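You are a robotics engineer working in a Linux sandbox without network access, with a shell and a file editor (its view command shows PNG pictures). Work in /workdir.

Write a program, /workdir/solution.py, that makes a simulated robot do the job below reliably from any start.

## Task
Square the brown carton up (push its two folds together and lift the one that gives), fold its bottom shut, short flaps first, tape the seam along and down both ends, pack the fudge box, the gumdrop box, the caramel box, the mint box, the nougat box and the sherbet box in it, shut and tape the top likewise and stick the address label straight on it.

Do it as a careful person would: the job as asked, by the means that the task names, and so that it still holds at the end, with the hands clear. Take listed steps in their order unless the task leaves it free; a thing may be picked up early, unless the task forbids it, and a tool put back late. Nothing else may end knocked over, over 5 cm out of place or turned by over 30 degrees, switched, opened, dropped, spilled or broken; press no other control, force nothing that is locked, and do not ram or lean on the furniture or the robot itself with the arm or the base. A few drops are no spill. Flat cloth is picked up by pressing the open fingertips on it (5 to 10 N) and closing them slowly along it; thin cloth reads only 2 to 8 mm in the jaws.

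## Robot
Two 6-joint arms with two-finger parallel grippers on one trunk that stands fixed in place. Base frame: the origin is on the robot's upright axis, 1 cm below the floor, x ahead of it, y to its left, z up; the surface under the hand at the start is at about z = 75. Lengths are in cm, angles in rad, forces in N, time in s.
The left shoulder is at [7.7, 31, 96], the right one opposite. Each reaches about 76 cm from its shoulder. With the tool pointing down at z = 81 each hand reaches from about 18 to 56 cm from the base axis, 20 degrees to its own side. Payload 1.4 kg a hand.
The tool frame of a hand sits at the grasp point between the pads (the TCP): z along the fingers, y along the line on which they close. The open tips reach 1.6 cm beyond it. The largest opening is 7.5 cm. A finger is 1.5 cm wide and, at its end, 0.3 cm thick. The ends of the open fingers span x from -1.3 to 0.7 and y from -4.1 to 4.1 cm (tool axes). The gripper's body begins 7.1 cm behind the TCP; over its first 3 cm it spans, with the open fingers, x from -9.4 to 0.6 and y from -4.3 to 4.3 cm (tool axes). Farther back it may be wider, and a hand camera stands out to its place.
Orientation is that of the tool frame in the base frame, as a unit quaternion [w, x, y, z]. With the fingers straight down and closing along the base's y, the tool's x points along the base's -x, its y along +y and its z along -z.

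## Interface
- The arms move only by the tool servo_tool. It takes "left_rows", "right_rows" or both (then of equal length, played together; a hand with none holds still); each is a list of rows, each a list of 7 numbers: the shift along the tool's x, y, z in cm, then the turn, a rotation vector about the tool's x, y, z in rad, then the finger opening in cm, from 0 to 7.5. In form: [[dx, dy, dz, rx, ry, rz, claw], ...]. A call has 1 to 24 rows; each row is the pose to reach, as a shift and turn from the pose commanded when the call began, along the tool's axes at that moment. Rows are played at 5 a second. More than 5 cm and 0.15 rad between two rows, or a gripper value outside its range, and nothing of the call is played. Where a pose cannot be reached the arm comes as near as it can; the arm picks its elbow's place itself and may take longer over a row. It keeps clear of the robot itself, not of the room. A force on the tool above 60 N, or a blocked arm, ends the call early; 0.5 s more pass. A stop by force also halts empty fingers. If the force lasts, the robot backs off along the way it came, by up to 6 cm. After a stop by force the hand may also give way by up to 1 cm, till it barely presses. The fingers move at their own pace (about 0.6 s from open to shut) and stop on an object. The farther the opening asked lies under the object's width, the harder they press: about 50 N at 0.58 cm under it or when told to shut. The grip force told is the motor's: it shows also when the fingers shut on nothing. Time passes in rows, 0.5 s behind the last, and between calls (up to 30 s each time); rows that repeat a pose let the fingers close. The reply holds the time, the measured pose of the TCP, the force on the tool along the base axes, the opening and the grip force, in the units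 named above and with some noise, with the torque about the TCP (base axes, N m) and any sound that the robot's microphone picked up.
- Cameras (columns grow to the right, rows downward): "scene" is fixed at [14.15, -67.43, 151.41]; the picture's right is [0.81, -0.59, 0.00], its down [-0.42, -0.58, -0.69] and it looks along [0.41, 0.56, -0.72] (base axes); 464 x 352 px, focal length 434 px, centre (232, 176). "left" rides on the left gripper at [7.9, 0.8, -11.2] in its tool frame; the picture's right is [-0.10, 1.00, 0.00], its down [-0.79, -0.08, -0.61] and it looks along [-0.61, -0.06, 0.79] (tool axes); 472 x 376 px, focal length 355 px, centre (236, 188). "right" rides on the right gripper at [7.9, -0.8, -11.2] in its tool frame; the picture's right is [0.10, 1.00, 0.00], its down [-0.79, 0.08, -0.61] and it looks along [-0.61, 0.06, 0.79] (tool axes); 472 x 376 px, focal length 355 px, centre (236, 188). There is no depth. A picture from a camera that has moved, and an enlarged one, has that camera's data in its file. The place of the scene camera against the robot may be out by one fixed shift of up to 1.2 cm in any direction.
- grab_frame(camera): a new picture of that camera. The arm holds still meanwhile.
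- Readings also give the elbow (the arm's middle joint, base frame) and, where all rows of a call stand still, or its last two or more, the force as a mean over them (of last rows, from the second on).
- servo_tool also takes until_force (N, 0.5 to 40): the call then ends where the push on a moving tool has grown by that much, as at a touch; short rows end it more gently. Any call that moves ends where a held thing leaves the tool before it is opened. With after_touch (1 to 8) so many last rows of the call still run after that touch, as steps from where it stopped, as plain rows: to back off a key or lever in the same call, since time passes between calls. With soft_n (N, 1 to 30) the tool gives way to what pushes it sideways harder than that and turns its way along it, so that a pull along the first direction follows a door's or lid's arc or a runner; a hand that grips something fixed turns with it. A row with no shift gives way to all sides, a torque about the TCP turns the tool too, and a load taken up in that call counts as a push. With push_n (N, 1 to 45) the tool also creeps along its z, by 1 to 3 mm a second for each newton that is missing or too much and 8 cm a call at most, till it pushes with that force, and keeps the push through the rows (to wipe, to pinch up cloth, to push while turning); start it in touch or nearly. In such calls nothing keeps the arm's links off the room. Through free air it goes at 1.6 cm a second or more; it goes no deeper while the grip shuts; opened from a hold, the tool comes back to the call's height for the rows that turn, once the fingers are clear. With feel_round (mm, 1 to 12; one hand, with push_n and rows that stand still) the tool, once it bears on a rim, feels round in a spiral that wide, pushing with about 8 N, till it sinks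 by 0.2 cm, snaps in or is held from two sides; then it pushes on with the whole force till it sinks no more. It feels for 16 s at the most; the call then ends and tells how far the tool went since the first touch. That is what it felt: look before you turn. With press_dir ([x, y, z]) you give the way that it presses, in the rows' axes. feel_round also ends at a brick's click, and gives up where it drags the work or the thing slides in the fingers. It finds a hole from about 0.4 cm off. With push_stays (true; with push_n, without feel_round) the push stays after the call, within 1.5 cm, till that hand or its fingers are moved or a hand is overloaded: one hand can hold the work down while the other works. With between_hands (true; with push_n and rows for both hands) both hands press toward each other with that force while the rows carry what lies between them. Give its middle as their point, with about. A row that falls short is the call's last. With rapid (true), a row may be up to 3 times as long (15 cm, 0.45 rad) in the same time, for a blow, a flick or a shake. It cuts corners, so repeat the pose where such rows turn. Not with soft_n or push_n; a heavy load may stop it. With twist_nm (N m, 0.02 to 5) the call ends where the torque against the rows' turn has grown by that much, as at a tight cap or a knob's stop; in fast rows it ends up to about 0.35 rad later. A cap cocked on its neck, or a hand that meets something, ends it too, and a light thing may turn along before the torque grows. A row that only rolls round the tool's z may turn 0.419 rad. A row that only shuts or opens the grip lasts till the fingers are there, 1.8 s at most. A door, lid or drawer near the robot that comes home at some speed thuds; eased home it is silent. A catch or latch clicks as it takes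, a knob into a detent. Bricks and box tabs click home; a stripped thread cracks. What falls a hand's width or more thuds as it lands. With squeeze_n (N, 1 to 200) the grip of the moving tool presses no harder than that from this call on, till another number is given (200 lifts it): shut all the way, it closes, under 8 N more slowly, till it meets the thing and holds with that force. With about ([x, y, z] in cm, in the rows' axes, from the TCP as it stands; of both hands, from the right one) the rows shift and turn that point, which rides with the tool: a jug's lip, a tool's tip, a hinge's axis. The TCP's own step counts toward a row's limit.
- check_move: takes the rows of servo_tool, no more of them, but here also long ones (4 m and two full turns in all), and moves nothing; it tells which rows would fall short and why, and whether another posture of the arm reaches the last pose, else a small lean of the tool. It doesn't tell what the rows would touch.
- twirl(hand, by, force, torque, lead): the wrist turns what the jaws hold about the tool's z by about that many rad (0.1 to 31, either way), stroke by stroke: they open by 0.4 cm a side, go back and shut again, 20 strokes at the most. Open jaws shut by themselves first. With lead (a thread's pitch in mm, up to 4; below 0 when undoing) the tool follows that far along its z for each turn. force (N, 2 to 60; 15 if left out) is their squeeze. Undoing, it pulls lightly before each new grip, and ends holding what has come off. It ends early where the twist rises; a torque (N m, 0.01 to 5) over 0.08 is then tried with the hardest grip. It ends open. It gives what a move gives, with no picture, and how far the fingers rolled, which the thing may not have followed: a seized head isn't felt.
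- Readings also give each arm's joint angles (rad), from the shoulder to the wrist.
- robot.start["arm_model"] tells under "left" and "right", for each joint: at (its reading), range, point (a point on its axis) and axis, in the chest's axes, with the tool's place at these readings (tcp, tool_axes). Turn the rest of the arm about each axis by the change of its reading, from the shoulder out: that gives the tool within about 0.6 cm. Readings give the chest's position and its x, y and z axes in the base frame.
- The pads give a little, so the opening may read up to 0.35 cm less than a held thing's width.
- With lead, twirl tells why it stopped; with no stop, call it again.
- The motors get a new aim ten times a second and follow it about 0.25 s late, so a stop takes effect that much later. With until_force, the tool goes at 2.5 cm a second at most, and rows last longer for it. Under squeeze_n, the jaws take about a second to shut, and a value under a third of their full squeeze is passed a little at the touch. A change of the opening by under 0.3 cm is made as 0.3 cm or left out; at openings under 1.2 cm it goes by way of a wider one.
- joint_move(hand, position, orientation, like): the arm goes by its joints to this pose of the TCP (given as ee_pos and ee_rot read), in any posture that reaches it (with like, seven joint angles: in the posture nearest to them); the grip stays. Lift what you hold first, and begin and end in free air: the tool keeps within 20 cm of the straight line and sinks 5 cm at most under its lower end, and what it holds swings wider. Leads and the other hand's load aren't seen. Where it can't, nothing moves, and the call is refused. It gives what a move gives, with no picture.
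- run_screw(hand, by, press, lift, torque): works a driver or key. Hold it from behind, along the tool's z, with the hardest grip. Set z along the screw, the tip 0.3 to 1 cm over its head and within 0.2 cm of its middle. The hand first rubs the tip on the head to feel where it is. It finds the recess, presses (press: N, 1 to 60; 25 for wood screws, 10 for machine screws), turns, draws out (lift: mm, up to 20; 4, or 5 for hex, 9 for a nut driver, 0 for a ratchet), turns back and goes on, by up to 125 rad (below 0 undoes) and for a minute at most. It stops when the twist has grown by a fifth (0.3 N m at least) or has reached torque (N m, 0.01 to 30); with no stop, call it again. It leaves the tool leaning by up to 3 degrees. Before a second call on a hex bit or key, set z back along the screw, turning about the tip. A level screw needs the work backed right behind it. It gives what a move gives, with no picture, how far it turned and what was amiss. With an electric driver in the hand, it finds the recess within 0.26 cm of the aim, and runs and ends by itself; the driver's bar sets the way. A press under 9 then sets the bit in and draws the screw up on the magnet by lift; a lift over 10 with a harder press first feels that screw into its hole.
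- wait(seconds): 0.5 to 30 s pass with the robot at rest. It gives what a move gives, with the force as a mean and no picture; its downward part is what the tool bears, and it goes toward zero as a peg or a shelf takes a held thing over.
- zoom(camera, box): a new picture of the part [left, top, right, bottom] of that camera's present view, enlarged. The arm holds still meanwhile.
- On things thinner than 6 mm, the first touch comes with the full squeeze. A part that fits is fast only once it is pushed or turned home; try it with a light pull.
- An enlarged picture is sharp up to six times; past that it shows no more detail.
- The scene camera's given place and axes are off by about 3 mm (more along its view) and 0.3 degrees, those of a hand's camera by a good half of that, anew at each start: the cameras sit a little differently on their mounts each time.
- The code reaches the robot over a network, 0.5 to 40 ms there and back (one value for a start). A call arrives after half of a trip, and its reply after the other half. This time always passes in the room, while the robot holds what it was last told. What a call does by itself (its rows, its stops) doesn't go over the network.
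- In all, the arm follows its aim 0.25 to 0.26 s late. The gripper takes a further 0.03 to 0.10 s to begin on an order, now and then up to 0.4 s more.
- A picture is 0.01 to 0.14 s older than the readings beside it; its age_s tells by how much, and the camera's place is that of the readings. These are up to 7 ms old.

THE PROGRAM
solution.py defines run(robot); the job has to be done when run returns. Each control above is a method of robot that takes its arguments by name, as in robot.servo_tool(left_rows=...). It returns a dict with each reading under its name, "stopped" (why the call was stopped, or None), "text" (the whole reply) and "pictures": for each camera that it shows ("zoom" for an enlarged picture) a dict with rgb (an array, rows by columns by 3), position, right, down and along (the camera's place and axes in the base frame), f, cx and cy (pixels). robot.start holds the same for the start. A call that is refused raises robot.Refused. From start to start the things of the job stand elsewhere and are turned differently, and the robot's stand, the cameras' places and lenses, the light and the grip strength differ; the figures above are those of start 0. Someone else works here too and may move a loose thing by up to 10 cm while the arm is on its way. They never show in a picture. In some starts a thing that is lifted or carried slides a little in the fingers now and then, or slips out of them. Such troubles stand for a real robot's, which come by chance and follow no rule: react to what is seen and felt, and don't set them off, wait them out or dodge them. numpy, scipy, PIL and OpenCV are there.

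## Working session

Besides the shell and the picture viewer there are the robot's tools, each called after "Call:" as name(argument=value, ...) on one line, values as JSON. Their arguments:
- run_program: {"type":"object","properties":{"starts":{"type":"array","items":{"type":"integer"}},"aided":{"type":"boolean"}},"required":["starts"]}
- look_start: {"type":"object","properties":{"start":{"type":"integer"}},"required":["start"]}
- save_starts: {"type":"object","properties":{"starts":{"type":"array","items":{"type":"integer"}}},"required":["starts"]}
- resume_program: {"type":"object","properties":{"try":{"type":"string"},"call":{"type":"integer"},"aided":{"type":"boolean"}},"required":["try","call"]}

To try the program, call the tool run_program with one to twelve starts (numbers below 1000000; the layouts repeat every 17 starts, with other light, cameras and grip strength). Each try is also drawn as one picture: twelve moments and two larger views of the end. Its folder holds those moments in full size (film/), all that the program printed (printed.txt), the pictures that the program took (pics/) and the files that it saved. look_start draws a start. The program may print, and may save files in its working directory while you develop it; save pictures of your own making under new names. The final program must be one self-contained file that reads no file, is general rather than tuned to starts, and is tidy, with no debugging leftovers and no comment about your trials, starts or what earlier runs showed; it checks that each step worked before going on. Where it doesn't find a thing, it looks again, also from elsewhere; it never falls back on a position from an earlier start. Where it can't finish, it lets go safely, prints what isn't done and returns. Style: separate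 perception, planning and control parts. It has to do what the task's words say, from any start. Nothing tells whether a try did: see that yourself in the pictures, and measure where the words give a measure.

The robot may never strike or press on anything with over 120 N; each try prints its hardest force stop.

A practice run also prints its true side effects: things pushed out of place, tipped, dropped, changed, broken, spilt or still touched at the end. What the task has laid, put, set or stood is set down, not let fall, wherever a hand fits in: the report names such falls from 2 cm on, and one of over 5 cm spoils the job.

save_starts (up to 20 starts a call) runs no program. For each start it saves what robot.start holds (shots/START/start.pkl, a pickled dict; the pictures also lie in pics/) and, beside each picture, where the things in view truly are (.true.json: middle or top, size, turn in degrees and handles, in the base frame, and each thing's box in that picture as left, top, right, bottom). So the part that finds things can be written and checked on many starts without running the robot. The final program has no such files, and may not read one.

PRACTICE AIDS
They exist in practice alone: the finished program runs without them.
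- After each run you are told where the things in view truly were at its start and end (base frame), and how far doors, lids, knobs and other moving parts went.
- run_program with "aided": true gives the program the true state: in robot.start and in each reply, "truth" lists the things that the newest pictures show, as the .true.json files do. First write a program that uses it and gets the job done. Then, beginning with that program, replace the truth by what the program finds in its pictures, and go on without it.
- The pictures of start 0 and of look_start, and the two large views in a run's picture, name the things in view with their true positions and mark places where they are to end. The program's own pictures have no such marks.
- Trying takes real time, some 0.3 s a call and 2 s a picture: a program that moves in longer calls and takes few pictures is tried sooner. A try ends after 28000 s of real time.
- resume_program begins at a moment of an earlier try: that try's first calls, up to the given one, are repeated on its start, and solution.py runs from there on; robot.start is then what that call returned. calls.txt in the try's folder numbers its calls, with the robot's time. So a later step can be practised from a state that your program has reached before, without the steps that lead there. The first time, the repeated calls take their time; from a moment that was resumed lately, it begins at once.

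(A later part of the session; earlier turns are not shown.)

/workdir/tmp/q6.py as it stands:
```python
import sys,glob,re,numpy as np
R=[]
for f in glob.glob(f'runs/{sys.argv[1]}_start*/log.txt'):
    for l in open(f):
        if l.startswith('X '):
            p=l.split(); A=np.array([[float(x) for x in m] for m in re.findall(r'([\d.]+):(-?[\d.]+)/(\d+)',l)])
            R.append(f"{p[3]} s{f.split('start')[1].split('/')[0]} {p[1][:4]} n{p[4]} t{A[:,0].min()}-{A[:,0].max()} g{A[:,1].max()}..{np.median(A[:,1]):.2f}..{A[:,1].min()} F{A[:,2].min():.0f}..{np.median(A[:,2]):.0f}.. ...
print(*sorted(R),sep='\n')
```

```bash
cd /workdir && cat src/b_arm.py; ./show Carton | head -130
```

```text
# =============================================================================================
# Model of the arms
# =============================================================================================

HANDS = ('left', 'right')
OTHER = {'left': 'right', 'right': 'left'}
SIDE = {'left': -1, 'right': 1}
JOINT_RANGE = np.array([[-2.58, -1.535, 0.035, -1.535, -1.535, -2.059],
                        [2.58, 2.059, 3.054, 1.535, 1.535, 2.059]])
STIFFNESS = np.array([8000, 8000, 8000, 1000, 1000, 1000.])     # N cm per rad
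UPPER_ARM, FOREARM, WRIST_LINK, ELBOW_SET = 26.4, 25.22, 7.4, 0.24
WRIST_TO_TOOL = np.array([4.4, 0, 16.62])
FINGERTIP = np.array([-0.3, 0, 1.6])
OPEN = 7.5
ASIDE = {hand: np.array([-1.1 * SIDE[hand], -0.4, 1.8, 1.1, 0, 0]) for hand in HANDS}
REST = {hand: np.array([-2.05 * SIDE[hand], -0.5, 1.95, 1.1, 0, 0]) for hand in HANDS}
PEDESTAL = Block(shift(2, 0, 85), np.array([15.3, 50, 4]))
TRUNK = Block(shift(-5.5, 0, 135), np.array([4, 4, 45]))

# Balls (x, y, z, radius) in the tool frame that cover the hand and one shut finger.
HAND_BALLS = np.array([[-4.4, 0, -14.5, 3.3], [-4.4, 0, -11.5, 3.3], [-7, 2.6, -8.8, 2.6],
                       [-7, -2.6, -8.8, 2.6], [-1.8, 2.6, -8.8, 2.6], [-1.8, -2.6, -8.8, 2.6],
                       *([out, 0, -12.2, 1.4] for out in (0.5, 2, 3.5, 5, 6.5)), [8.3, 0, -11.7, 2.2]])
FINGER_BALLS = np.array([[-4.5, 1, -5.3, 2], [-1.7, 1, -4, 2], [-1, 0.8, -2, 1.5],
                         [-0.5, 0.5, -0.3, 1], [-0.3, 0.3, 1, 0.7]])
LINK_RADIUS = 3.8


def joint_margin(joints):
    return np.minimum(joints - JOINT_RANGE[0], JOINT_RANGE[1] - joints).min(-1)


def fingertip_at(point, attitude):
    """Tool pose that has the fingertip at the point."""
    return pose(point, attitude[..., :3, :3]) @ pose(-FINGERTIP)


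def tip_grip(attitude, way):
    """Above 0 if a fingertip that presses this way touches with its rubber end."""
    edge, side, end = np.moveaxis(unit(way) @ attitude[..., :3, :3], -1, 0)
    return np.where(end > 0, 1 - np.hypot(edge / np.where(edge > 0, 0.64, 0.45), side / 0.9), -1)


def tip_glide(attitude, way):
    """Above 0 if it touches with its smooth outside, or its smooth edge on the camera's side."""
    edge, side, end = np.moveaxis(unit(way) @ attitude[..., :3, :3], -1, 0)
    return np.minimum(np.maximum(edge - 0.78, np.abs(side) - 0.92), end - 0.22)


def hand_camera(hand):
    """The camera's pose in the tool frame."""
    along, right = unit([-0.61, 0.06 * SIDE[hand], 0.79]), unit([0.1 * SIDE[hand], 1, 0])
    right = unit(right - along * (along @ right))
    return pose([7.9, -0.8 * SIDE[hand], -11.2], np.c_[right, np.cross(along, right), along])


class Arm:
    """Kinematics of one arm, given the errors of its mount and of its joint readings."""

    def __init__(self, hand, mount_error=np.zeros(6), joint_error=np.zeros(6)):
        self.base = shift(6, -30 * SIDE[hand], 96) @ twist(mount_error)
        self.joint_error = np.radians(joint_error)

    def chain(self, joints):
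        """Tool pose, and the points shoulder, elbow, wrist, hand root and wrist motor."""
        q = np.moveaxis(joints + self.joint_error, -1, 0)
        swing = self.base[:3, :3] @ spin(2, q[0])
        shoulder = place_of(self.base) + 2 * swing[..., 0]
        elbow = shoulder + UPPER_ARM * (swing @ spin(1, q[1]))[..., 2]
        wrist = elbow + FOREARM * (swing @ spin(1, q[1] + q[2] - ELBOW_SET))[..., 2]
        link = swing @ spin(1, q[1] + q[2] + q[3])
        root = wrist + WRIST_LINK * link[..., 2]
        axes = link @ spin(0, q[4]) @ spin(2, q[5])
        return pose(root + axes @ WRIST_TO_TOOL, axes), (shoulder, elbow, wrist, root, root - 6.5 * link[..., 0])

    def tool(self, joints):
        return self.chain(joints)[0]

    def solve(self, tool):
        """Joint readings for a tool pose, and the margin to their limits (below 0: out of reach)."""
        local = inverse(self.base) @ tool
        root = apply(local, -WRIST_TO_TOOL)
        swing = np.arctan2(root[..., 1], root[..., 0])
        axes = spin(2, -swing) @ local[..., :3, :3]
        pitch = np.arctan2(axes[..., 0, 2], axes[..., 2, 2]) % (2 * np.pi)
        out = norm(root[..., :2]) - 2 - WRIST_LINK * np.sin(pitch)
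        up = root[..., 2] - WRIST_LINK * np.cos(pitch)
        span = np.hypot(out, up)
        bend = np.arccos(np.clip((span ** 2 - UPPER_ARM ** 2 - FOREARM ** 2) / (2 * UPPER_ARM * FOREARM), -1, 1))
        lean = np.arctan2(out, up) - np.arctan2(FOREARM * np.sin(bend), UPPER_ARM + FOREARM * np.cos(bend))
        joints = np.stack([swing, lean, bend + ELBOW_SET, pitch - lean - bend - ELBOW_SET,
                           -np.arcsin(np.clip(axes[..., 1, 2], -1, 1)),
                           np.arctan2(axes[..., 1, 0], axes[..., 1, 1])], -1) - self.joint_error
        return joints, np.minimum(joint_margin(joints), (UPPER_ARM + FOREARM - span) / 10)

    def balls(self, joints, gap, load=None):
        """Middles and radii of balls that cover the load, arm and hand; the fingertips come last."""
        tool, (shoulder, elbow, wrist, root, motor) = self.chain(joints)
        parts = np.linspace(0.2, 1, 5)
        links = np.stack([shoulder + part * (elbow - shoulder) for part in parts[1:]]
                         + [elbow + part * (wrist - elbow) for part in parts] + [root, motor], -2)
        finger = FINGER_BALLS + [0, gap / 2, 0, 0]
        fingers = np.stack([finger, finger * [1, -1, 1, 1]], 1).reshape(-1, 4)
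        local = np.vstack(([] if load is None else [load]) + [HAND_BALLS, fingers])
        return (np.concatenate([links, apply(tool, local[:, :3])], -2),
                np.r_[np.full(links.shape[-2] - 2, LINK_RADIUS), 3.4, 3.4, local[:, 3]])

    def swept(self, tools, gap=0., load=None):
        """The balls of all these tool poses together."""
        middles, radii = self.balls(self.solve(np.reshape(tools, (-1, 4, 4)))[0], gap, load)
        return middles.reshape(-1, 3), np.tile(radii, len(middles))

    def straining(self, tool, *forces):
        """The joint angles to aim at so that the soft arm, stopped at `tool`, exerts each (force, tool point)."""
        joints = self.solve(tool)[0]
        changes = (self.tool(joints[..., None, :] + 1e-5 * np.eye(6)) - self.tool(joints)[..., None, :, :]) / 1e-5
        return joints + sum(apply(changes, point) @ force for force, point in forces) / STIFFNESS

    def exerting(self, tool, *forces):
        return self.tool(self.straining(tool, *forces))


# c_things.py
class Carton(Thing):
    """The carton. Its frame is on the table under its middle, x along its length to the right.

    The flap angles are those of the end that is worked on, from 0 (open) to 90 (shut). That end is
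    on top, or faces the robot while the carton is lying.
    """
    corner: float = 2.          # angle between the walls: 0 flat, 90 square
    N: float = 0.
    R: float = 0.
    F: float = 0.
    L: float = 0.
    lying: bool = True
    other_end_shut: bool = False
    contents: tuple = ()        # boxes, in the carton's frame

    length = property(lambda self: 24.0 * self.scale)       # inside measures
    width = property(lambda self: 17.0 * self.scale)
    wall = property(lambda self: 10.1 * self.scale)
    flap = property(lambda self: self.width / 2)
    rim = property(lambda self: self.wall + (CARD / 2 if self.other_end_shut else self.flap))
    top = property(lambda self: self.rim + CARD / 2)        # of the shut long flaps
    end = property(lambda self: self.length / 2 + CARD)     # x of the right wall's outside

    def span(self, name):
        return self.length if name in 'NF' else self.width

    def holds(self, box):
        return (np.abs(apply(inverse(self.frame), box.place))[:2] < (self.length / 2, self.width / 2)).all()

    def opened_to(self, corner):
        """The lying carton after its walls have swung up, the lowest one staying in place."""
        moved = self.frame @ shift(self.width / 2 * (cos(corner) - cos(self.corner)))
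        return replace(self.moved_to(moved), corner=corner)

    def hinge(self, name):
        """Frame in the middle of a flap's crease: x along it, y inward, z along the open flap."""
        tube = self.frame
        if self.lying:
            whole = self.rim + self.flap
            tube = tube @ shift(0, whole / 2, CARD + self.width / 2 * sin(self.corner)) @ rot_x(90)
        if name in 'FL':
            tube = tube @ rot_z(180)
        if name in 'NF':
            middle = shift(-self.width / 2 * cos(self.corner), -self.width / 2 * sin(self.corner), self.rim)
        else:
            middle = shift(self.length / 2, 0, self.rim - CARD) @ rot_z(self.corner)
        return tube @ middle @ shift(y=-CARD / 2)

    def flap_frame(self, name, angle=None):
        return self.hinge(name) @ rot_x(-np.asarray(getattr(self, name) if angle is None else angle))

    def panels(self):
        """Frame, half width and half height of the four walls and then of the four flaps."""
        heights = [self.rim if name in 'NF' else self.rim - 1.5 * CARD for name in FLAPS]
        walls = [(self.hinge(name) @ shift(z=-height / 2), self.span(name) / 2, height / 2)
                 for name, height in zip(FLAPS, heights)]
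        return walls + [(self.flap_frame(name) @ shift(z=self.flap / 2), self.span(name) / 2 - CARD, self.flap / 2)
                        for name in FLAPS]

    def faces(self):
        outsides = [apply(frame, vec(wide, CARD / 2, high)[..., None, :] * CORNERS[FACES[2]])
                    for frame, wide, high in self.panels()]
        if self.other_end_shut and not self.lying:
            outsides.append(apply(self.frame, rectangle(self.length, self.width)))
        return np.stack(np.broadcast_arrays(*outsides), -3)

    def blocks(self, without=''):
        card = [Block(frame, vec(wide, CARD / 2, high))
                for name, (frame, wide, high) in zip('....' + FLAPS, self.panels()) if name not in without]
        return card + [Block(self.frame @ box.middle, box.size / 2) for box in self.contents]
```

```bash
cd /workdir && export PYTHONPATH=$PYTHONPATH:. OMP_NUM_THREADS=1 OPENBLAS_NUM_THREADS=1; cat tmp/x.py; python tmp/q6.py 086; grep ^X runs/086_start3/log.txt | head -70
```

```text
_steps=Job.steps
def _exp(s):
    hands=s.hands; k={42:0,34:1,23:2,28:3}.get(int(SPY.truth['fudge box']['centre'][0]),4); dice=np.random.default_rng(k)
    def go(gaps,dz=0,**k):
        t=hands.reading['clock']; r=hands.call('servo_tool',left_rows=[[0,0,dz*(i%2),0,0,0,float(g)] for i,g in enumerate(gaps,len(gaps)+1)],**k)
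        return f"{r['clock']-t:.1f}:{r['left_finger_gap']-W[0]:.2f}/{r['left_finger_force']:.0f}"+('S' if r['stopped'] else '')+(' CRACK' if 'crack' in r['text'] else '')
    W=[0]; n=0
    for name in BOXES:
        try:
            box=s.eyes.look_at_box(name)
            _,picks,comfort=rate_picks(hands.arm['left'],box,s.room_round(box),True); pick=shift(z=-.6)@picks[comfort.argmax()]
            hands.grip(left=OPEN); hands.travel('left',shift(z=5)@pick,s.room()); hands.move(left=pick,step=1.2)
        except Exception as e: continue
        w=W[0]=min(SPY.truth[name+' box']['size'][:2]); mode=('A3','R4','D','A6','D4')[(k+n)%5]; n+=1; out=[]
        for i in range(20):
            if mode=='A3': o=go([0],squeeze_n=3)
            if mode=='A6': o=go([0],squeeze_n=6)
            if mode=='R4': o=go(np.linspace(w+.9,w-.6,24),.03,squeeze_n=4)
            if mode=='D': o=go([w-.12],squeeze_n=200)
            if mode=='D4': o=go([w-.3],squeeze_n=4)
            out.append(o); bad='CRACK' in o or hands.opening('left')<w-.5
            hands.gap['left']=OPEN
            with contextlib.suppress(Trouble): _mv(hands,left=pick@shift(y=dice.uniform(-.4,.4))@rot_z(dice.uniform(-3,3)))
            if hands.opening('left')<7.3: go([7.5])
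            if bad: break
        print('X',name,w,mode,len(out),*out)
        go([7.5],squeeze_n=200); hands.move(left=shift(z=5)@pick)
        if n==5: break
Job.steps=lambda s:_steps(s)[:1]+[('exp',lambda:_exp(s))]
summary=lambda:None
A3 s1 fudg n11 t1.9-2.7 g0.03..-0.19..-0.57 F2..8..16 last 2.3:-0.46/8 2.3:-0.57/16 CRACK
A3 s11 cara n20 t2.1-3.2 g0.31..0.04..-0.08 F2..6..21 last 3.0:-0.08/7 3.0:-0.07/7 2.3:0.01/2
A3 s12 noug n20 t2.5-2.9 g0.04..0.00..-0.15 F2..4..7 last 2.7:0.00/7 2.9:0.00/6 2.8:0.00/6
A3 s3 gumd n5 t2.1-5.6 g1.07..-0.14..-0.46 F5..6..12 last 2.1:-0.14/6 2.4:-0.46/12 CRACK
A3 s8 mint n20 t2.1-5.6 g1.2..0.00..-0.22 F2..5..7 last 3.3:-0.22/5 3.2:-0.22/5 2.5:-0.15/2
A6 s1 mint n4 t2.7-3.4 g-0.1..-0.14..-0.44 F0..8..10 last 2.7:-0.14/10 3.4:-0.44/0 CRACK
A6 s11 fudg n20 t2.3-2.6 g-0.07..-0.12..-0.18 F4..6..9 last 2.3:-0.10/6 2.3:-0.10/4 2.3:-0.12/5
A6 s12 cara n20 t2.3-3.2 g0.07..-0.04..-0.15 F4..6..9 last 2.3:-0.08/6 2.4:-0.04/5 2.5:-0.04/7
A6 s3 noug n2 t2.9-3.5 g-0.44..-0.50..-0.56 F6..6..7 last 3.5:-0.44/6 2.9:-0.56/7 CRACK
A6 s8 gumd n20 t1.9-2.9 g0.02..-0.05..-0.12 F4..6..10 last 1.9:-0.05/6 2.1:-0.07/7 2.1:0.00/8
D s1 cara n20 t0.9-5.5 g0.01..-0.13..-0.18 F0..8..15 last 5.5:-0.07/2 2.0:-0.11/0S CRACK
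D s11 noug n6 t0.9-1.1 g-0.08..-0.15..-0.17 F0..10..11 last 1.0:-0.17/11S 1.1:-0.15/0S CRACK
D s12 gumd n9 t0.9-1.5 g0.0..-0.04..-0.12 F0..5..8 last 0.9:-0.04/5 1.5:-0.12/0S CRACK
D s3 mint n20 t0.9-5.6 g-0.08..-0.08..-0.22 F0..1..8 last 0.9:-0.11/2 1.1:-0.08/2 1.0:-0.11/1
D s8 fudg n20 t0.9-1.0 g-0.08..-0.08..-0.13 F0..1..2 last 0.9:-0.08/1 0.9:-0.08/1 0.9:-0.08/1
D4 s11 gumd n20 t2.3-3.4 g-0.07..-0.10..-0.16 F4..8..23 last 3.0:-0.08/8 2.3:-0.10/10 2.3:-0.10/10
D4 s12 mint n20 t2.5-3.5 g-0.28..-0.30..-0.43 F0..0..16 last 2.5:-0.28/0 2.5:-0.28/0 2.8:-0.28/0
D4 s3 fudg n20 t2.1-2.7 g-0.2..-0.23..-0.29 F4..5..6 last 2.1:-0.23/4 2.2:-0.23/5 2.1:-0.23/5
D4 s8 cara n20 t1.9-2.8 g-0.02..-0.12..-0.22 F3..6..19 last 2.1:-0.14/8 2.6:-0.10/6 2.1:-0.12/7
R4 s1 gumd n8 t6.0-11.0 g0.04..-0.11..-0.56 F0..4..7 last 6.3:-0.11/4 6.6:-0.56/0 CRACK
R4 s11 mint n2 t6.8-7.3 g-0.03..-0.25..-0.47 F4..4..5 last 6.8:-0.03/4 7.3:-0.47/5 CRACK
R4 s12 fudg n1 t11.9-11.9 g-0.72..-0.72..-0.72 F7..7..7 last 1 11.9:-0.72/7 CRACK
R4 s3 cara n4 t6.2-6.8 g-0.09..-0.13..-0.61 F3..6..12 last 6.2:-0.09/3 6.8:-0.61/12 CRACK
R4 s8 sher n7 t6.0-44.3 g0.3..-0.06..-0.45 F2..6..8 last 6.0:-0.02/7 6.5:-0.45/6 CRACK
X fudge 5.1 D4 20 2.2:-0.20/4 2.1:-0.23/5 2.5:-0.23/5 2.5:-0.23/5 2.1:-0.23/5 2.1:-0.23/5 2.5:-0.29/6 2.2:-0.23/4 2.1:-0.23/5 2.7:-0.20/6 2.5:-0.26/6 2.1:-0.20/6 2.3:-0.23/4 2.1:-0.26/5 2.6:-0.20/5 2.1:-0.20/5 2.5:-0.26/6 2.1:-0.23/4 2.2:-0.23/5 2.1:-0.23/5
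X gumdrop 4.9 A3 5 5.5:1.07/7 5.6:0.32/5 2.1:-0.20/6 2.1:-0.14/6 2.4:-0.46/12 CRACK
X caramel 4.9 R4 4 6.2:-0.12/4 6.3:-0.14/7 6.2:-0.09/3 6.8:-0.61/12 CRACK
X mint 4.4 D 20 1.1:-0.08/3 1.1:-0.22/8 1.0:-0.08/3 0.9:-0.08/0 0.9:-0.08/1 5.6:-0.11/0 0.9:-0.11/1 1.1:-0.08/3 5.5:-0.11/1 1.0:-0.08/1 0.9:-0.11/2 0.9:-0.08/0 1.0:-0.11/2 0.9:-0.08/1 5.5:-0.08/1 1.0:-0.08/1 1.1:-0.22/8 0.9:-0.11/2 1.1:-0.08/2 1.0:-0.11/1
X nougat 4.3 A6 2 3.5:-0.44/6 2.9:-0.56/7 CRACK
```

```bash
cd /workdir && cat src/z_dev.py
```

```text
# ---- development harness (not in the final build) ----
import pickle, time, traceback
np.set_printoptions(precision=2, suppress=True, linewidth=160)
class Spy:
    def __init__(s, robot):
        s.r=robot; s.start=robot.start; s.Refused=robot.Refused; s.n=0; s.truth={}; s.fresh={}; s.log=[]; s.take(robot.start); s.said=set(); s.pics=0
    def take(s, r):
        s.last=r
        if 'truth' in r: s.fresh.update({t['name']:t for t in r['truth']}); s.truth.update(s.fresh)
    def __getattr__(s, name):
        def f(**k):
            s.n+=1; r=getattr(s.r,name)(**k)
            if name in('servo_tool','wait') and 'travel' not in [f.name for f in traceback.extract_stack()]: s.fresh={}
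            s.take(r)
            if name in('grab_frame','zoom'): s.pics+=1
            for l in r['text'].split('\n'):
                if not l.startswith(('left_','right_','clock','chest','left joints allow','right joints allow')) and 'times; it has' not in l and 'stops so far' not in l and l.strip() and l!='taken' and 'rip' not in l.split(): print(f'   [{s.n}]',l[:140])
            return r
        return f
import json, os, sys
CFG=json.load(open('/workdir/dev.json'))
WALLS={'front':(0,8.65),'back':(0,-8.65),'left':(-12.2,0),'right':(12.2,0)}
def true_carton(F):
    """middle, yaw, tilt, angles from the true state"""
    g=lambda n:F.get('brown carton '+n); A={n.split()[2][0]+n.split()[3][0]:t['now'] for n,t in F.items() if 'now' in t and n.startswith('brown')}
    th=A.get('rw',A.get('lw',180-A.get('bw',np.nan))); A['rw']=th; th=90 if np.isnan(th) else th; P,Q=[],[]
    for w,(x,y) in WALLS.items():
        c=np.array([x-y*cos(th),y*sin(th),0]); t=F.get('brown carton') if w=='front' else g(w+' wall'); d=np.array([np.sign(y),0,0]) if y else np.sign(x)*np.array([cos(th),-sin(th),0])
        if t: P.append(c); Q.append(t['centre'])
        for e,s in (('bottom',-1),('top',1)):
            t=g(f'{w} {e} flap')
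            if t: p=c+[0,0,s*(4.7 if x else 5.07)]; P+=[p,p+8*s*d]; Q+=[t['pivot'],np.array(t['pivot'])+8*np.array(t['axis'])]
    if len(P)<3: return None
    P,Q=np.array(P,float),np.array(Q,float); R=Rotation.align_vectors(Q-Q.mean(0),P-P.mean(0))[0].as_matrix()
    true_carton.R=R
    return Q.mean(0)-R@P.mean(0),wrap(bearing(R[:,0])+90,180)-90,np.degrees(np.arccos(min(1,abs(R[2,2])))),A
def tc(tag=''):
    t=true_carton(SPY.fresh)
    if t is None: return tag+' (no truth)'
    m,yaw,tilt,A=t; m=apply(JOB.dev['G'],m); end='t' if JOB.place.carton.other_end_shut else 'b'
    return f"{tag} T({m[0]:.1f},{m[1]:.1f},{yaw+bearing(JOB.dev['G'][:3,0]):.0f}) t{tilt:.0f} c{A.get('rw',A.get('lw',0)):.0f} "+' '.join(f'{k}{v:.0f}' for k,v in sorted(A.items()) if k[1]!='w' and abs(v)>1.5 and (k[1]==end or abs(v-90)>4))
def dbg(tag='',size=50,at=None):
    v=JOB.eyes.close_up(JOB.place.carton.point(0,0,12) if at is None else at,size); cv2.imwrite(f'dbg{SPY.n:04d}.png',np.clip(np.exp(v.level)-4,0,255).astype(np.uint8)[...,::-1] if 'zoom' not in SPY.last['pictures'] else SPY.last['pictures']['zoom']['rgb'][...,::-1])
    if tag!='': print('  ',SPY.n,tc(str(tag)))
def lag(tag='',hs=HANDS):
    h=JOB.hands; R=JOB.place.carton.frame[:3,:3]; F=lambda v,n=1:' '.join(f'{x:.{n}f}' for x in v)
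    print('  ',SPY.n,tag,*[f"| {k[0]} tip {F(apply(inverse(JOB.place.carton.frame),h.fingertip(k)))} lag {F((apply(h.order[k],FINGERTIP)-apply(h.read_pose(k),FINGERTIP))@R)} F {F(np.array(h.reading[k+'_contact_force'])@R,0)} g{h.opening(k):.1f}" for k in hs])
def _wrap(cls,name,after):
    f=getattr(cls,name)
    def g(s,*a,**k):
        r=f(s,*a,**k); after(s,r,*a); return r
    setattr(cls,name,g)
def _seen(s,c,*a):
    if CFG.get('v',1) and 'G' in JOB.dev: print(f"  {SPY.n} see({c.x:.1f},{c.y:.1f},{c.yaw:.0f}) c{c.corner:.0f} "+' '.join(f'{n}{getattr(c,n):.0f}' for n in FLAPS if abs(getattr(c,n))>1.5),tc('|'))
_wrap(Eyes,'look_at_carton',_seen)
SHOTS=[]
_wrap(Eyes,'shoot',lambda s,r,*a:SHOTS.append(r))
def _logged(name):
    f=getattr(Eyes,name)
    def g(s,*a,**k):
        import copy
        del SHOTS[:]; before=copy.deepcopy(s.place); r=None
        try: r=f(s,*a,**k); return r
        finally:
            if SPY: save(f'look{SPY.n:04d}.pkl',dict(name=name,before=before,a=a,k=k,shots=SHOTS,r=r,truth=SPY.fresh,cal=s.calibration,G=JOB.dev.get('G')))
    setattr(Eyes,name,g)
for _n in ('look_at_carton','look_at_box','look_at_gun','look_at_label','look_at_laid_label','look_at_tape'): _logged(_n)
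def _surveyed(s,r):
    t=SPY.truth.get('brown carton'); c=s.place.carton; JOB.dev['gun0']=SPY.truth.get('red tape gun')
    if t: m=apply(pose(t['centre'])@rot_z(t['yaw']),[8.5,0,0]); m[2]=t['foot_top_z'][0]; JOB.dev['G']=c.frame@inverse(pose(m)@rot_z(t['yaw']))
_wrap(Eyes,'survey',_surveyed)
class _P(pickle.Pickler):
    def persistent_id(s,o):
        if isinstance(o,Spy): return 'SPY'
        if isinstance(o,type) and globals().get(o.__name__) is o: return o.__name__
class _U(pickle.Unpickler):
    def persistent_load(s,p): return globals()[p]
def save(name,o): _P(open(name,'wb')).dump(o)
def restore(name): return _U(open(name,'rb')).load()
SPY=None
import builtins
def print(*a,**k):
    if SPY is None or CFG.get('loud') or str(a[0]).startswith(('FAILED','Trying','END','no mark')): builtins.print(*([f'{SPY.n}'] if SPY and str(a[0]).startswith('Trying') else []),*a,**k)
    if SPY is not None: builtins.print(*a,**k,file=open('log.txt','a'))
def summary():
    T=SPY.truth; J=JOB; dbg('',40); t=true_carton(SPY.fresh) or true_carton(T); l=T['address label']; g=T.get('red tape gun'); g0=J.dev.get('gun0')
    print('END',tc(),'label',np.round(apply(inverse(pose(t[0])@rot_z(t[1])),l['centre']),1),'%.1f'%wrap(l['yaw']+90-t[1],180),l['foot_top_z'],'gun',g0 and (np.subtract(g['centre'],g0['centre']).round(1),g['yaw']-g0['yaw']))
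def gun_in_hand(tag):
    J=JOB; h=J.hands; dbg('',50,h.tool('right')[:3,3]-8*UP); t=SPY.fresh.get('red tape gun')
    if t and 'handles' in t:
        F=inverse(h.tool('right')@inverse(J.grasp))@J.dev['G']; print('  ',SPY.n,tag,'gun centre',(apply(F,t['centre'])-[15.35,1.69,0]).round(1),'handle',apply(F,t['handles'][0]).round(1),'roller',J.roller().round(1),tc())
def _around(cls,name,before=None,after=None):
    f=getattr(cls,name)
    def g(s,*a,**k):
        on=SPY is not None and 'G' in JOB.dev
        if on and before: before(s,*a)
        r=f(s,*a,**k)
        if on and after: after(s,r,*a)
        return r
    setattr(cls,name,g)
_around(Taper,'tape_first_half',lambda s:gun_in_hand('start'),lambda s,r:gun_in_hand('half'))
_around(Taper,'tape_second_half',None,lambda s,r:gun_in_hand('end'))
_around(Taper,'roll',None,lambda s,r,*st:print('     ',SPY.n,np.round(st[-1],1),s.roller().round(1)))
_mv=Hands.move
def _move(s,*a,**k):
    who=sys._getframe(1); tag=f'{who.f_code.co_name}:{who.f_lineno-who.f_code.co_firstlineno}'
    try: return _mv(s,*a,**k)
    finally:
        if SPY is not None and 'G' in JOB.dev and who.f_code.co_name!='roll':
            lag('. '+tag,[h for h in HANDS if h in k or s.busy(h)])
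            if {f.name for f in traceback.extract_stack()}&set(CFG.get('trace',[])): dbg('   =')
Hands.move=_move
_around(Hands,'grip_gently',None,lambda s,r,h,*a:print('  ',SPY.n,'gripped',s.opening(h),s.reading[h+'_finger_force']))
_around(Hands,'aim_anew',lambda s,h,o:print('  ',SPY.n,'sync',h,place_of(s.order[h]-s.read_pose(h)).round(1)))
def _lab(s,l,*a):
    t=SPY.fresh.get('address label'); print('  ',SPY.n,'label (%.1f,%.1f,%.1f) b%.0f'%(l.x,l.y,l.yaw,l.bent),t and (apply(JOB.dev['G'],t['centre']).round(1),t['yaw']+90,t['foot_top_z']))
_around(Eyes,'look_at_laid_label',None,_lab); _around(Eyes,'look_at_label',None,_lab)
def _box(s,b,n):
    t=SPY.fresh.get(n+' box'); print('  ',SPY.n,n,'(%.1f,%.1f,%.0f)'%(b.x,b.y,b.yaw),b.size.round(1),t and ((place_of(b.middle)-apply(JOB.dev['G'],t['centre'])).round(1),round(wrap(b.yaw-t['yaw']-90,180)),t['size']))
_around(Eyes,'look_at_box',None,_box)
def _packed(s,r,n):
    c=true_carton(SPY.fresh)
    if c: print('  ',SPY.n,'in:',*[f"{k[0]}{np.round(apply(inverse(pose(c[0])@rot_z(c[1])),t['centre']),1)}{wrap(t['yaw']+90-c[1],180):.0f}/{t['tilt']}" for k in BOXES for t in [SPY.fresh.get(k+' box')] if t and k not in s.place.boxes])
_around(Packer,'pack',None,_packed)
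def run(robot):
    global SPY,JOB
    SPY=Spy(robot); first=0; key=lambda r:[r['clock'],r['left_ee_pos'],r['right_ee_pos']]
    if robot.start['clock']>0:
        import glob
        for f in sorted(glob.glob('/workdir/runs/*/mark*.json'))[::-1]:
            k=json.load(open(f))
            if abs(k[0]-robot.start['clock'])<4 and np.allclose(k[1:],key(robot.start)[1:],atol=.5): break
        else: print('no mark',key(robot.start)); return
        JOB,first,SPY.n,T=restore(f[:-4]+'pkl'); SPY.truth={**T,**SPY.truth}; N=Job(SPY)
        for a,b in ((JOB,N),(JOB.hands,N.hands),(JOB.eyes,N.eyes),(JOB.place,N.place)): a.__dict__.update({**b.__dict__,**a.__dict__})
    else: JOB=Job(SPY); JOB.dev={}
    for i,(what,step) in enumerate(JOB.steps()):
        if i<first: continue
        t0=time.process_time()
        try: step()
        except Exception as e:
            print('FAILED',what,SPY.n,repr(e),' < '.join(f'{f.name}:{f.lineno}' for f in traceback.extract_tb(e.__traceback__)[::-1][:5])); save('fail.pkl',JOB)
            if 'G' in JOB.dev: dbg('end')
            return
        print(f'#{i} {what[:14]} @{SPY.n} {time.process_time()-t0:.0f}s'); save(f'mark{i}.pkl',(JOB,i+1,SPY.n,SPY.truth)); json.dump(key(JOB.hands.reading),open(f'mark{i}.json','w'))
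        if i>=CFG.get('until',99): return
    if 'G' in JOB.dev: summary()


def tips():
    t=true_carton(SPY.fresh); h=JOB.hands
    return ' '.join(str(np.round(h.fingertip(k)[2]-JOB.place.table,1)) for k in HANDS)+' z%.1f'%(apply(JOB.dev['G'],t[0])[2]-JOB.place.table)+' inK '+' '.join(str(np.round(true_carton.R.T@(apply(inverse(JOB.dev['G']),h.fingertip(k))-t[0]),1)) for k in HANDS)
```

```bash
cd /workdir && for s in 1 11 12 8; do grep ^X runs/086_start$s/log.txt | sed "s/^X/s$s/" | sed -E 's/ [0-9.]+:/ /g'; done; grep -h -i "crack" runs/086_start11/log.txt | head -5; ls runs/086_start11; cat runs/086_start11/printed.txt | tail -5
```

```text
s1 fudge 5.4 A3 11 -0.19/7 -0.19/7 -0.16/8 -0.16/7 -0.12/10 -0.04/4 0.03/2 -0.23/9 -0.46/13 -0.46/8 -0.57/16 CRACK
s1 gumdrop 5.2 R4 8 0.04/3 0.01/3 0.04/2 -0.11/7 -0.11/6 -0.11/6 -0.11/4 -0.56/0 CRACK
s1 caramel 5.2 D 20 -0.15/12S -0.07/4 -0.15/12S -0.07/4 -0.03/5 -0.03/4 -0.18/15S -0.18/11 -0.18/12 -0.15/11S -0.15/12S -0.07/2S -0.15/11S -0.07/5 -0.07/4 -0.15/11S 0.01/6 -0.18/12 -0.07/2 -0.11/0S CRACK
s1 mint 4.7 A6 4 -0.10/5 -0.14/10 -0.14/10 -0.44/0 CRACK
s11 fudge 5.0 A6 20 -0.10/6 -0.16/9 -0.12/5 -0.18/8 -0.10/5 -0.12/5 -0.18/9 -0.12/5 -0.07/8 -0.12/5 -0.16/9 -0.12/7 -0.12/7 -0.12/5 -0.10/6 -0.16/8 -0.07/8 -0.10/6 -0.10/4 -0.12/5
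s11 gumdrop 4.8 D4 20 -0.07/4 -0.10/7 -0.08/7 -0.08/8 -0.08/8 -0.16/22 -0.10/8 -0.10/8 -0.10/7 -0.14/23 -0.07/5 -0.10/10 -0.08/7 -0.14/22 -0.10/8 -0.10/10 -0.08/10 -0.08/8 -0.10/10 -0.10/10
s11 caramel 4.8 A3 20 0.20/2 0.13/4 0.31/4 0.20/6 0.11/21 0.10/6 0.02/7 0.10/6 0.08/6 0.04/4 0.08/3 0.04/8 -0.07/8 -0.07/8 0.01/3 -0.05/3 -0.08/8 -0.08/7 -0.07/7 0.01/2
s11 mint 4.3 R4 2 -0.03/4 -0.47/5 CRACK
s11 nougat 4.2 D 6 -0.17/11S -0.15/11S -0.15/10S -0.08/4 -0.17/11S -0.15/0S CRACK
s12 fudge 5.2 R4 1 -0.72/7 CRACK
s12 gumdrop 5.0 D 9 -0.04/4 -0.04/5 -0.04/5 -0.04/5 0.00/8 -0.04/5 -0.04/6 -0.04/5 -0.12/0S CRACK
s12 caramel 5.0 A6 20 0.07/6 0.07/4 0.00/9 0.00/9 -0.12/5 -0.04/7 -0.04/5 -0.04/5 -0.04/7 -0.04/4 -0.08/6 -0.04/7 -0.12/4 -0.15/8 -0.08/6 -0.04/4 -0.04/5 -0.08/6 -0.04/5 -0.04/7
s12 mint 4.5 D4 20 -0.28/16 -0.32/0 -0.39/0 -0.32/0 -0.36/0 -0.43/0 -0.36/0 -0.28/0 -0.32/0 -0.28/0 -0.39/0 -0.28/0 -0.28/0 -0.28/0 -0.28/0 -0.32/0 -0.39/0 -0.28/0 -0.28/0 -0.28/0
s12 nougat 4.4 A3 20 -0.07/3 0.00/2 0.00/3 -0.07/7 0.00/3 -0.03/3 -0.15/6 0.04/4 -0.07/4 0.00/2 -0.03/4 0.00/6 -0.07/7 -0.03/4 0.00/3 0.00/3 0.00/2 0.00/7 0.00/6 0.00/6
s8 fudge 5.6 D 20 -0.13/0 -0.13/0 -0.13/1 -0.13/1 -0.13/0 -0.10/1 -0.10/0 -0.08/1 -0.08/0 -0.08/2 -0.08/1 -0.08/1 -0.08/1 -0.08/2 -0.08/0 -0.10/0 -0.08/1 -0.08/1 -0.08/1 -0.08/1
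s8 gumdrop 5.4 A6 20 -0.07/7 -0.07/6 -0.10/6 -0.12/10 -0.12/9 -0.10/10 -0.10/5 0.00/4 -0.05/7 -0.02/4 0.02/4 0.00/4 0.00/6 0.00/4 -0.12/9 -0.05/5 -0.02/9 -0.05/6 -0.07/7 0.00/8
s8 caramel 5.4 D4 20 -0.02/3 -0.10/6 -0.10/18 -0.12/9 -0.07/19 -0.05/3 -0.07/3 -0.10/6 -0.17/18 -0.12/9 -0.14/6 -0.22/3 -0.17/7 -0.07/9 -0.17/6 -0.12/19 -0.17/6 -0.14/8 -0.10/6 -0.12/7
s8 mint 4.9 A3 20 0.28/6 0.19/5 0.26/2 0.28/5 1.05/2 0.12/5 0.57/2 -0.10/6 0.00/4 -0.03/3 -0.10/7 -0.10/6 -0.03/4 -0.10/6 0.00/4 0.00/6 1.20/2 -0.22/5 -0.22/5 -0.15/2
s8 sherbet 5.2 R4 7 0.30/2 -0.06/6 -0.06/5 -0.06/6 -0.11/8 -0.02/7 -0.45/6 CRACK
   [220] heard: crack
X mint 4.3 R4 2 6.8:-0.03/4 7.3:-0.47/5 CRACK
   [241] heard: crack
X nougat 4.2 D 6 1.0:-0.17/11S 1.1:-0.15/11S 1.1:-0.15/10S 0.9:-0.08/4 1.0:-0.17/11S 1.1:-0.15/0S CRACK
calls.txt
film
film.png
log.txt
look0067.pkl
look0117.pkl
look0166.pkl
look0215.pkl
look0228.pkl
mark0.json
mark0.pkl
mark1.json
mark1.pkl
pics
printed.txt
solution.py
```

```bash
cd /workdir && for r in 082_start12 083_start12 085_start1 085_start6; do echo == $r; sed -n '/^_steps=/,$p' runs/$r/solution.py | grep -v "^ *try\|except\|look_at_box\|rate_picks" | cut -c1-190 | tail -22; grep ^X runs/$r/log.txt | cut -c1-420 | head -12; done
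```

```text
== 082_start12
_steps=Job.steps
def _exp(s):
    hands.grip(left=OPEN); hands.travel('left',shift(z=5)@pick,s.room()); hands.move(left=shift(z=-.4)@pick,step=1.2)
    print('END width',box.size[1],SPY.truth['fudge box']['size'])
    def go(gaps,**k):
        t=hands.reading['clock']; r=hands.call('servo_tool',left_rows=[[0,0,0,0,0,0,float(g)] for g in gaps],**k)
        return f"{r['clock']-t:.1f}:{r['left_finger_gap']}/{r['left_finger_force']}"+('CRACK' if 'crack' in r['text'] else '')
    for sq in (1,2,3,5):
        go([7.5],squeeze_n=200); o=[go([0,0],squeeze_n=sq)]; w=hands.opening('left')
        for i in range(12): go([w+.7],squeeze_n=200); o.append(go([0,0],squeeze_n=sq))
        print('END',sq,*o)
        if sq==1:
            print('END pos',*[f'{w+d:.2f}>'+go([w+.7,w+d,w+d],squeeze_n=200) for d in (.2,.1,.05,0,0,0,-.05,-.05,-.1,-.1,-.1,-.1)])
Job.steps=lambda s:_steps(s)[:2]+[('exp',lambda:_exp(s))]
summary=lambda:None
== 083_start12
_steps=Job.steps
def _exp(s):
    hands.grip(left=OPEN); hands.travel('left',shift(z=5)@pick,s.room()); hands.move(left=shift(z=-.4)@pick,step=1.2)
    print('END width',box.size[1],SPY.truth['fudge box']['size'])
    def go(gaps,**k):
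        t=hands.reading['clock']; r=hands.call('servo_tool',left_rows=[[0,0,0,0,0,0,float(g)] for g in gaps],**k)
        return f"{gaps[-1]:.2f}>{r['clock']-t:.1f}:{r['left_finger_gap']}/{r['left_finger_force']}"+('CRACK' if 'crack' in r['text'] else '')
    for sq in (200,7):
        go([7.5],squeeze_n=200)
        print('END',sq,go([5.4],squeeze_n=sq),*[go([g+.5,g],squeeze_n=sq) for g in np.arange(5.3,4.99,-.04)],'|',*[go([5.55,5.05],squeeze_n=sq) for g in range(14)])
    print('END fast',*[go([7.5,5.05],squeeze_n=200) for g in range(10)])
    for g in np.arange(5.0,4.6,-.04):
        o=go([5.55,g],squeeze_n=200); print('END',o)
        if 'CRACK' in o: break
Job.steps=lambda s:_steps(s)[:2]+[('exp',lambda:_exp(s))]
summary=lambda:None
== 085_start1
        return f"{r['clock']-t:.1f}:{r['left_finger_gap']-W[0]:.2f}/{r['left_finger_force']:.0f}"+('S' if r['stopped'] else '')+(' CRACK' if 'crack' in r['text'] else '')
    W=[0]; n=0
    for name in BOXES:
            hands.grip(left=OPEN); hands.travel('left',shift(z=5)@pick,s.room()); hands.move(left=shift(z=-.4)@pick,step=1.2)
        w=W[0]=min(SPY.truth[name+' box']['size'][:2]); g=w-.15; mode=('sep','ramp','two')[(k+n)%3]; n+=1; out=[]
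        go([w+.8]); go([w+.45])
        for i in range(14):
            if mode=='two': go([g+.6]); go([g+.2]); o=go([g+.5,g])
            if mode=='sep': go([g+.33]); o=go([g])
            if mode=='ramp': go([g+.66]); o=go(np.linspace(g+.6,g,11),.03)
            out.append(o)
            if 'CRACK' in o: break
        else:
            out.append('| static')
            for g in np.arange(w-.25,w-.9,-.1):
                go([g+.33]); out.append(go([g]))
                if 'CRACK' in out[-1]: break
        print('X',name,w,mode,*out)
        hands.gap['left']=0; hands.grip(left=OPEN); hands.move(left=shift(z=5)@pick)
        if n==4: break
Job.steps=lambda s:_steps(s)[:1]+[('exp',lambda:_exp(s))]
summary=lambda:None
X fudge 5.4 two 1.1:-0.19/8S 1.2:-0.08/2 1.1:-0.12/4 0.9:-0.12/3 1.2:-0.12/4 1.1:-0.08/2 0.9:-0.12/4 1.0:-0.19/9S 1.2:-0.19/8S 1.1:-0.19/9 0.9:-0.19/8 1.2:-0.12/4 1.1:-0.12/4 0.9:-0.19/8 | static 1.1:-0.23/0S CRACK
X gumdrop 5.2 sep 1.2:0.01/7 1.4:-0.11/0S CRACK
X caramel 5.2 ramp 2.7:-0.15/0S CRACK
X mint 4.7 two 1.4:-0.18/10 1.0:-0.10/5 0.9:-0.18/11 1.0:-0.18/11 1.1:-0.10/4 1.3:-0.18/11 0.9:-0.10/4 1.1:-0.10/3 1.4:-0.10/4 1.1:-0.18/10S 1.2:-0.10/4 1.4:-0.14/5 1.2:-0.18/11S 1.2:-0.18/10S | static 0.7:-0.18/8 1.4:-0.29/0S CRACK
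== 085_start6
        return f"{r['clock']-t:.1f}:{r['left_finger_gap']-W[0]:.2f}/{r['left_finger_force']:.0f}"+('S' if r['stopped'] else '')+(' CRACK' if 'crack' in r['text'] else '')
    W=[0]; n=0
    for name in BOXES:
            hands.grip(left=OPEN); hands.travel('left',shift(z=5)@pick,s.room()); hands.move(left=shift(z=-.4)@pick,step=1.2)
        w=W[0]=min(SPY.truth[name+' box']['size'][:2]); g=w-.15; mode=('sep','ramp','two')[(k+n)%3]; n+=1; out=[]
        go([w+.8]); go([w+.45])
        for i in range(14):
            if mode=='two': go([g+.6]); go([g+.2]); o=go([g+.5,g])
            if mode=='sep': go([g+.33]); o=go([g])
            if mode=='ramp': go([g+.66]); o=go(np.linspace(g+.6,g,11),.03)
            out.append(o)
            if 'CRACK' in o: break
        else:
            out.append('| static')
            for g in np.arange(w-.25,w-.9,-.1):
                go([g+.33]); out.append(go([g]))
                if 'CRACK' in out[-1]: break
        print('X',name,w,mode,*out)
        hands.gap['left']=0; hands.grip(left=OPEN); hands.move(left=shift(z=5)@pick)
        if n==4: break
Job.steps=lambda s:_steps(s)[:1]+[('exp',lambda:_exp(s))]
summary=lambda:None
X fudge 4.8 sep 0.7:-0.01/13 0.9:-0.01/14 0.7:0.03/7 0.7:0.03/8 0.8:0.02/7 0.7:0.02/8 0.8:0.02/7 0.7:0.02/8 0.7:0.02/8 0.7:0.02/7 0.7:0.02/7 0.8:0.02/8 0.7:0.02/8 0.8:0.02/8 | static 0.9:-0.03/14 1.2:-0.05/20 0.7:-0.10/27 0.9:-0.10/28 1.2:-0.11/31 0.9:-0.12/40 0.7:-0.17/51
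X gumdrop 4.6 ramp 2.7:-0.01/11 2.8:-0.04/11 2.7:0.01/8 3.2:-0.02/11 3.3:-0.02/11 2.7:0.01/6 3.2:-0.02/10 3.2:-0.01/10 3.2:-0.02/11 3.2:-0.01/10 3.3:-0.01/10 3.3:-0.01/10 3.2:-0.01/10 3.3:-0.01/10 | static 1.3:-0.04/14 1.2:-0.05/21 0.7:-0.08/29 0.9:-0.08/29 1.4:-0.09/33 1.0:-0.11/41 0.7:-0.13/51
X caramel 4.6 two 1.1:0.01/7 0.9:-0.01/10 0.9:-0.04/21 1.1:0.01/7 0.9:0.01/9 1.2:-0.01/10 1.8:-0.01/11 1.6:-0.01/11 1.2:0.01/8 1.9:-0.02/11 1.9:-0.02/11 1.1:0.01/7 1.1:0.01/8 1.0:-0.01/10 | static 1.2:-0.04/15 1.3:-0.05/21 0.7:-0.06/28 1.0:-0.06/30 1.2:-0.09/32 0.7:-0.11/42 0.7:-0.12/52
X skip mint attempt to get argmax of an empty sequence
X nougat 4.1 sep 1.1:-0.25/46S 1.3:-0.05/5 0.7:-0.05/5 1.3:-0.05/6 1.2:-0.05/5 1.2:-0.05/6 1.3:-0.05/6 0.7:-0.05/5 1.3:-0.05/5 0.7:-0.05/6 1.3:-0.05/6 0.7:-0.05/6 1.3:-0.07/6 1.2:-0.07/5 | static 1.0:-0.12/13 0.7:-0.12/14 0.7:-0.15/20 0.7:-0.18/27 0.8:-0.19/29 1.2:-0.19/32 0.9:-0.24/40
```

```bash
cd /workdir && grep -v "^X\|| l tip" runs/085_start6/log.txt | cut -c1-200 | tail -20; echo; grep -v "^X\|| l tip" runs/086_start1/log.txt | cut -c1-200 | tail -32; cat runs/083_start12/printed.txt | cut -c1-900; sed -n 100,104p runs/086_start1/calls.txt | cut -c1-300
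```

```text
#0 look over the  @61 26s
   66 fudge (27.2,17.8,-23) [7.3 4.8 3.1] (array([ 0.1,  0.1, -0. ]), 2, [4.8, 7.4, 3.1])
   120 gumdrop (29.3,28.2,-21) [7.2 4.6 2.6] (array([-0.1,  0.4, -0. ]), 1, [4.6, 7.2, 2.6])
   173 caramel (41.5,23.4,-16) [6.9 4.6 3. ] (array([ 0.1,  0.2, -0. ]), 1, [4.6, 6.9, 3.0])
   240 mint (63.3,20.1,-86) [6.5 4.2 2. ] (array([0.4, 0.2, 0. ]), 0, [4.2, 6.5, 2.0])
   245 nougat (51.0,18.1,6) [7.3 4.  2.5] (array([ 0.3,  0.2, -0. ]), 0, [4.1, 7.4, 2.6])
   [251] stopped in row 1 (left hand): the held thing left the tool; the commanded pose is now the measured one
#1 exp @293 9s

#0 look over the  @61 26s
   66 fudge (42.5,34.9,-46) [8.2 5.4 3.5] (array([ 0.1,  0.3, -0. ]), 0, [5.4, 8.3, 3.5])
   [90] heard: crack
   98 gumdrop (64.6,25.0,-61) [8.1 5.2 2.9] (array([ 0.1,  0.2, -0.1]), 1, [5.2, 8.1, 2.9])
   [115] heard: crack
   123 caramel (54.0,21.1,109) [7.7 5.1 3.3] (array([ 0.1,  0.2, -0. ]), 0, [5.2, 7.8, 3.3])
   [126] stopped in row 1 (left hand): the held thing left the tool; the commanded pose is now the measured one
   [130] stopped in row 1 (left hand): the held thing left the tool; the commanded pose is now the measured one
   [138] stopped in row 1 (left hand): the held thing left the tool; the commanded pose is now the measured one
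   [144] stopped in row 1 (left hand): the held thing left the tool; the commanded pose is now the measured one
   [146] stopped in row 1 (left hand): the held thing left the tool; the commanded pose is now the measured one
   [148] stopped in row 1 (left hand): the held thing left the tool; the commanded pose is now the measured one
   [150] stopped in row 1 (left hand): the held thing left the tool; the commanded pose is now the measured one
   [156] stopped in row 1 (left hand): the held thing left the tool; the commanded pose is now the measured one
   [164] heard: crack
   [164] stopped in row 1 (left hand): the held thing left the tool; the commanded pose is now the measured one
   172 mint (40.5,20.0,5) [7.2 4.7 2.3] (array([ 0.1,  0.2, -0.1]), 0, [4.7, 7.3, 2.3])
   [181] heard: crack
   187 nougat (66.0,-2.3,82) [8.1 4.5 2.8] (array([ 0.1, -0.2, -0.1]), 1, [4.6, 8.3, 2.9])
   192 sherbet (74.8,9.9,21) [7.5 5.  3.1] (array([ 0.2,  0.4, -0.1]), 0, [5.0, 7.5, 3.1])
#1 exp @192 9s
END width 5.225078433133215 [5.2, 8.0, 3.4]
END 200 5.40>0.9:5.4/0.1 5.30>1.1:5.29/0.1 5.26>1.3:5.29/0.6 5.22>1.4:5.18/0.7 5.18>0.9:5.18/1.1 5.14>1.3:5.03/6.9 5.10>1.6:5.03/7.6 5.06>1.3:5.11/4.1 5.02>0.9:5.11/4.4 | 5.05>1.5:5.03/8.3 5.05>1.4:5.11/4.0 5.05>0.9:5.11/4.2 5.05>1.3:5.03/8.2 5.05>0.9:5.11/3.8 5.05>1.3:5.11/5.0 5.05>1.5:5.03/8.2 5.05>1.2:5.11/4.2 5.05>0.9:5.11/4.5 5.05>1.5:5.03/8.8 5.05>1.3:5.11/4.4 5.05>1.2:5.11/4.0 5.05>1.2:5.03/8.5 5.05>1.3:5.11/4.0
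END 7 5.40>1.7:5.4/0.0 5.30>1.0:5.22/0.2 5.26>1.3:5.25/0.2 5.22>0.9:5.14/2.3 5.18>1.3:5.14/2.5 5.14>1.4:5.11/3.4 5.10>0.9:5.11/4.0 5.06>0.9:5.11/4.5 5.02>1.5:5.03/7.1 | 5.05>1.4:5.07/6.1 5.05>0.9:5.07/5.9 5.05>1.2:5.07/6.4 5.05>0.9:5.07/6.0 5.05>1.5:5.03/7.7 5.05>1.2:5.03/6.3 5.05>1.1:5.07/5.4 5.05>1.1:5.11/4.4 5.05>1.3:5.11/4.6 5.05>1.2:5.11/3.9 5.05>1.1:5.07/4.4 5.05>0.9:5.11/4.7 5.05>2.0:5.11/0.1CRACK 5.05>1.4:5.0/0.0
END fast 5.05>1.3:5.11/0.1 5.05>1.3:5.11/0.0 5.05>1.3:5.11/0.0 5.05>1.4:5.11/0.1 5.05>1.3:5.11/0.0 5.05>1.3:5.11/0.0 5.05>1.3:5.11/0.1 5.05>1.4:5.11/0.0 5.05>1.3:5.11/0.1 5.05>1.7:5.11/0.0
END 5.00>1.3:5.0/0.1
END 4.96>1.2:5.0/0.2
END 4.92>0.9:4.88/0.1
END 4.88>1.3:4.88/0.1
END 4.84>1.3:4.88/0.1
END 4.80>1.4:4.77/0.1
END 4.76>1.3:4.77/0.0
END 4.72>1.5:4.66/0.0
END 4.68>1.3:4.66/0.0
END 4.64>1.4:4.66/0.0
END 4.60>1.5:4.59/0.1
100 184.6 s servo_tool
101 190.7 s servo_tool
102 191.9 s servo_tool
103 198.1 s servo_tool
104 199.4 s servo_tool
```

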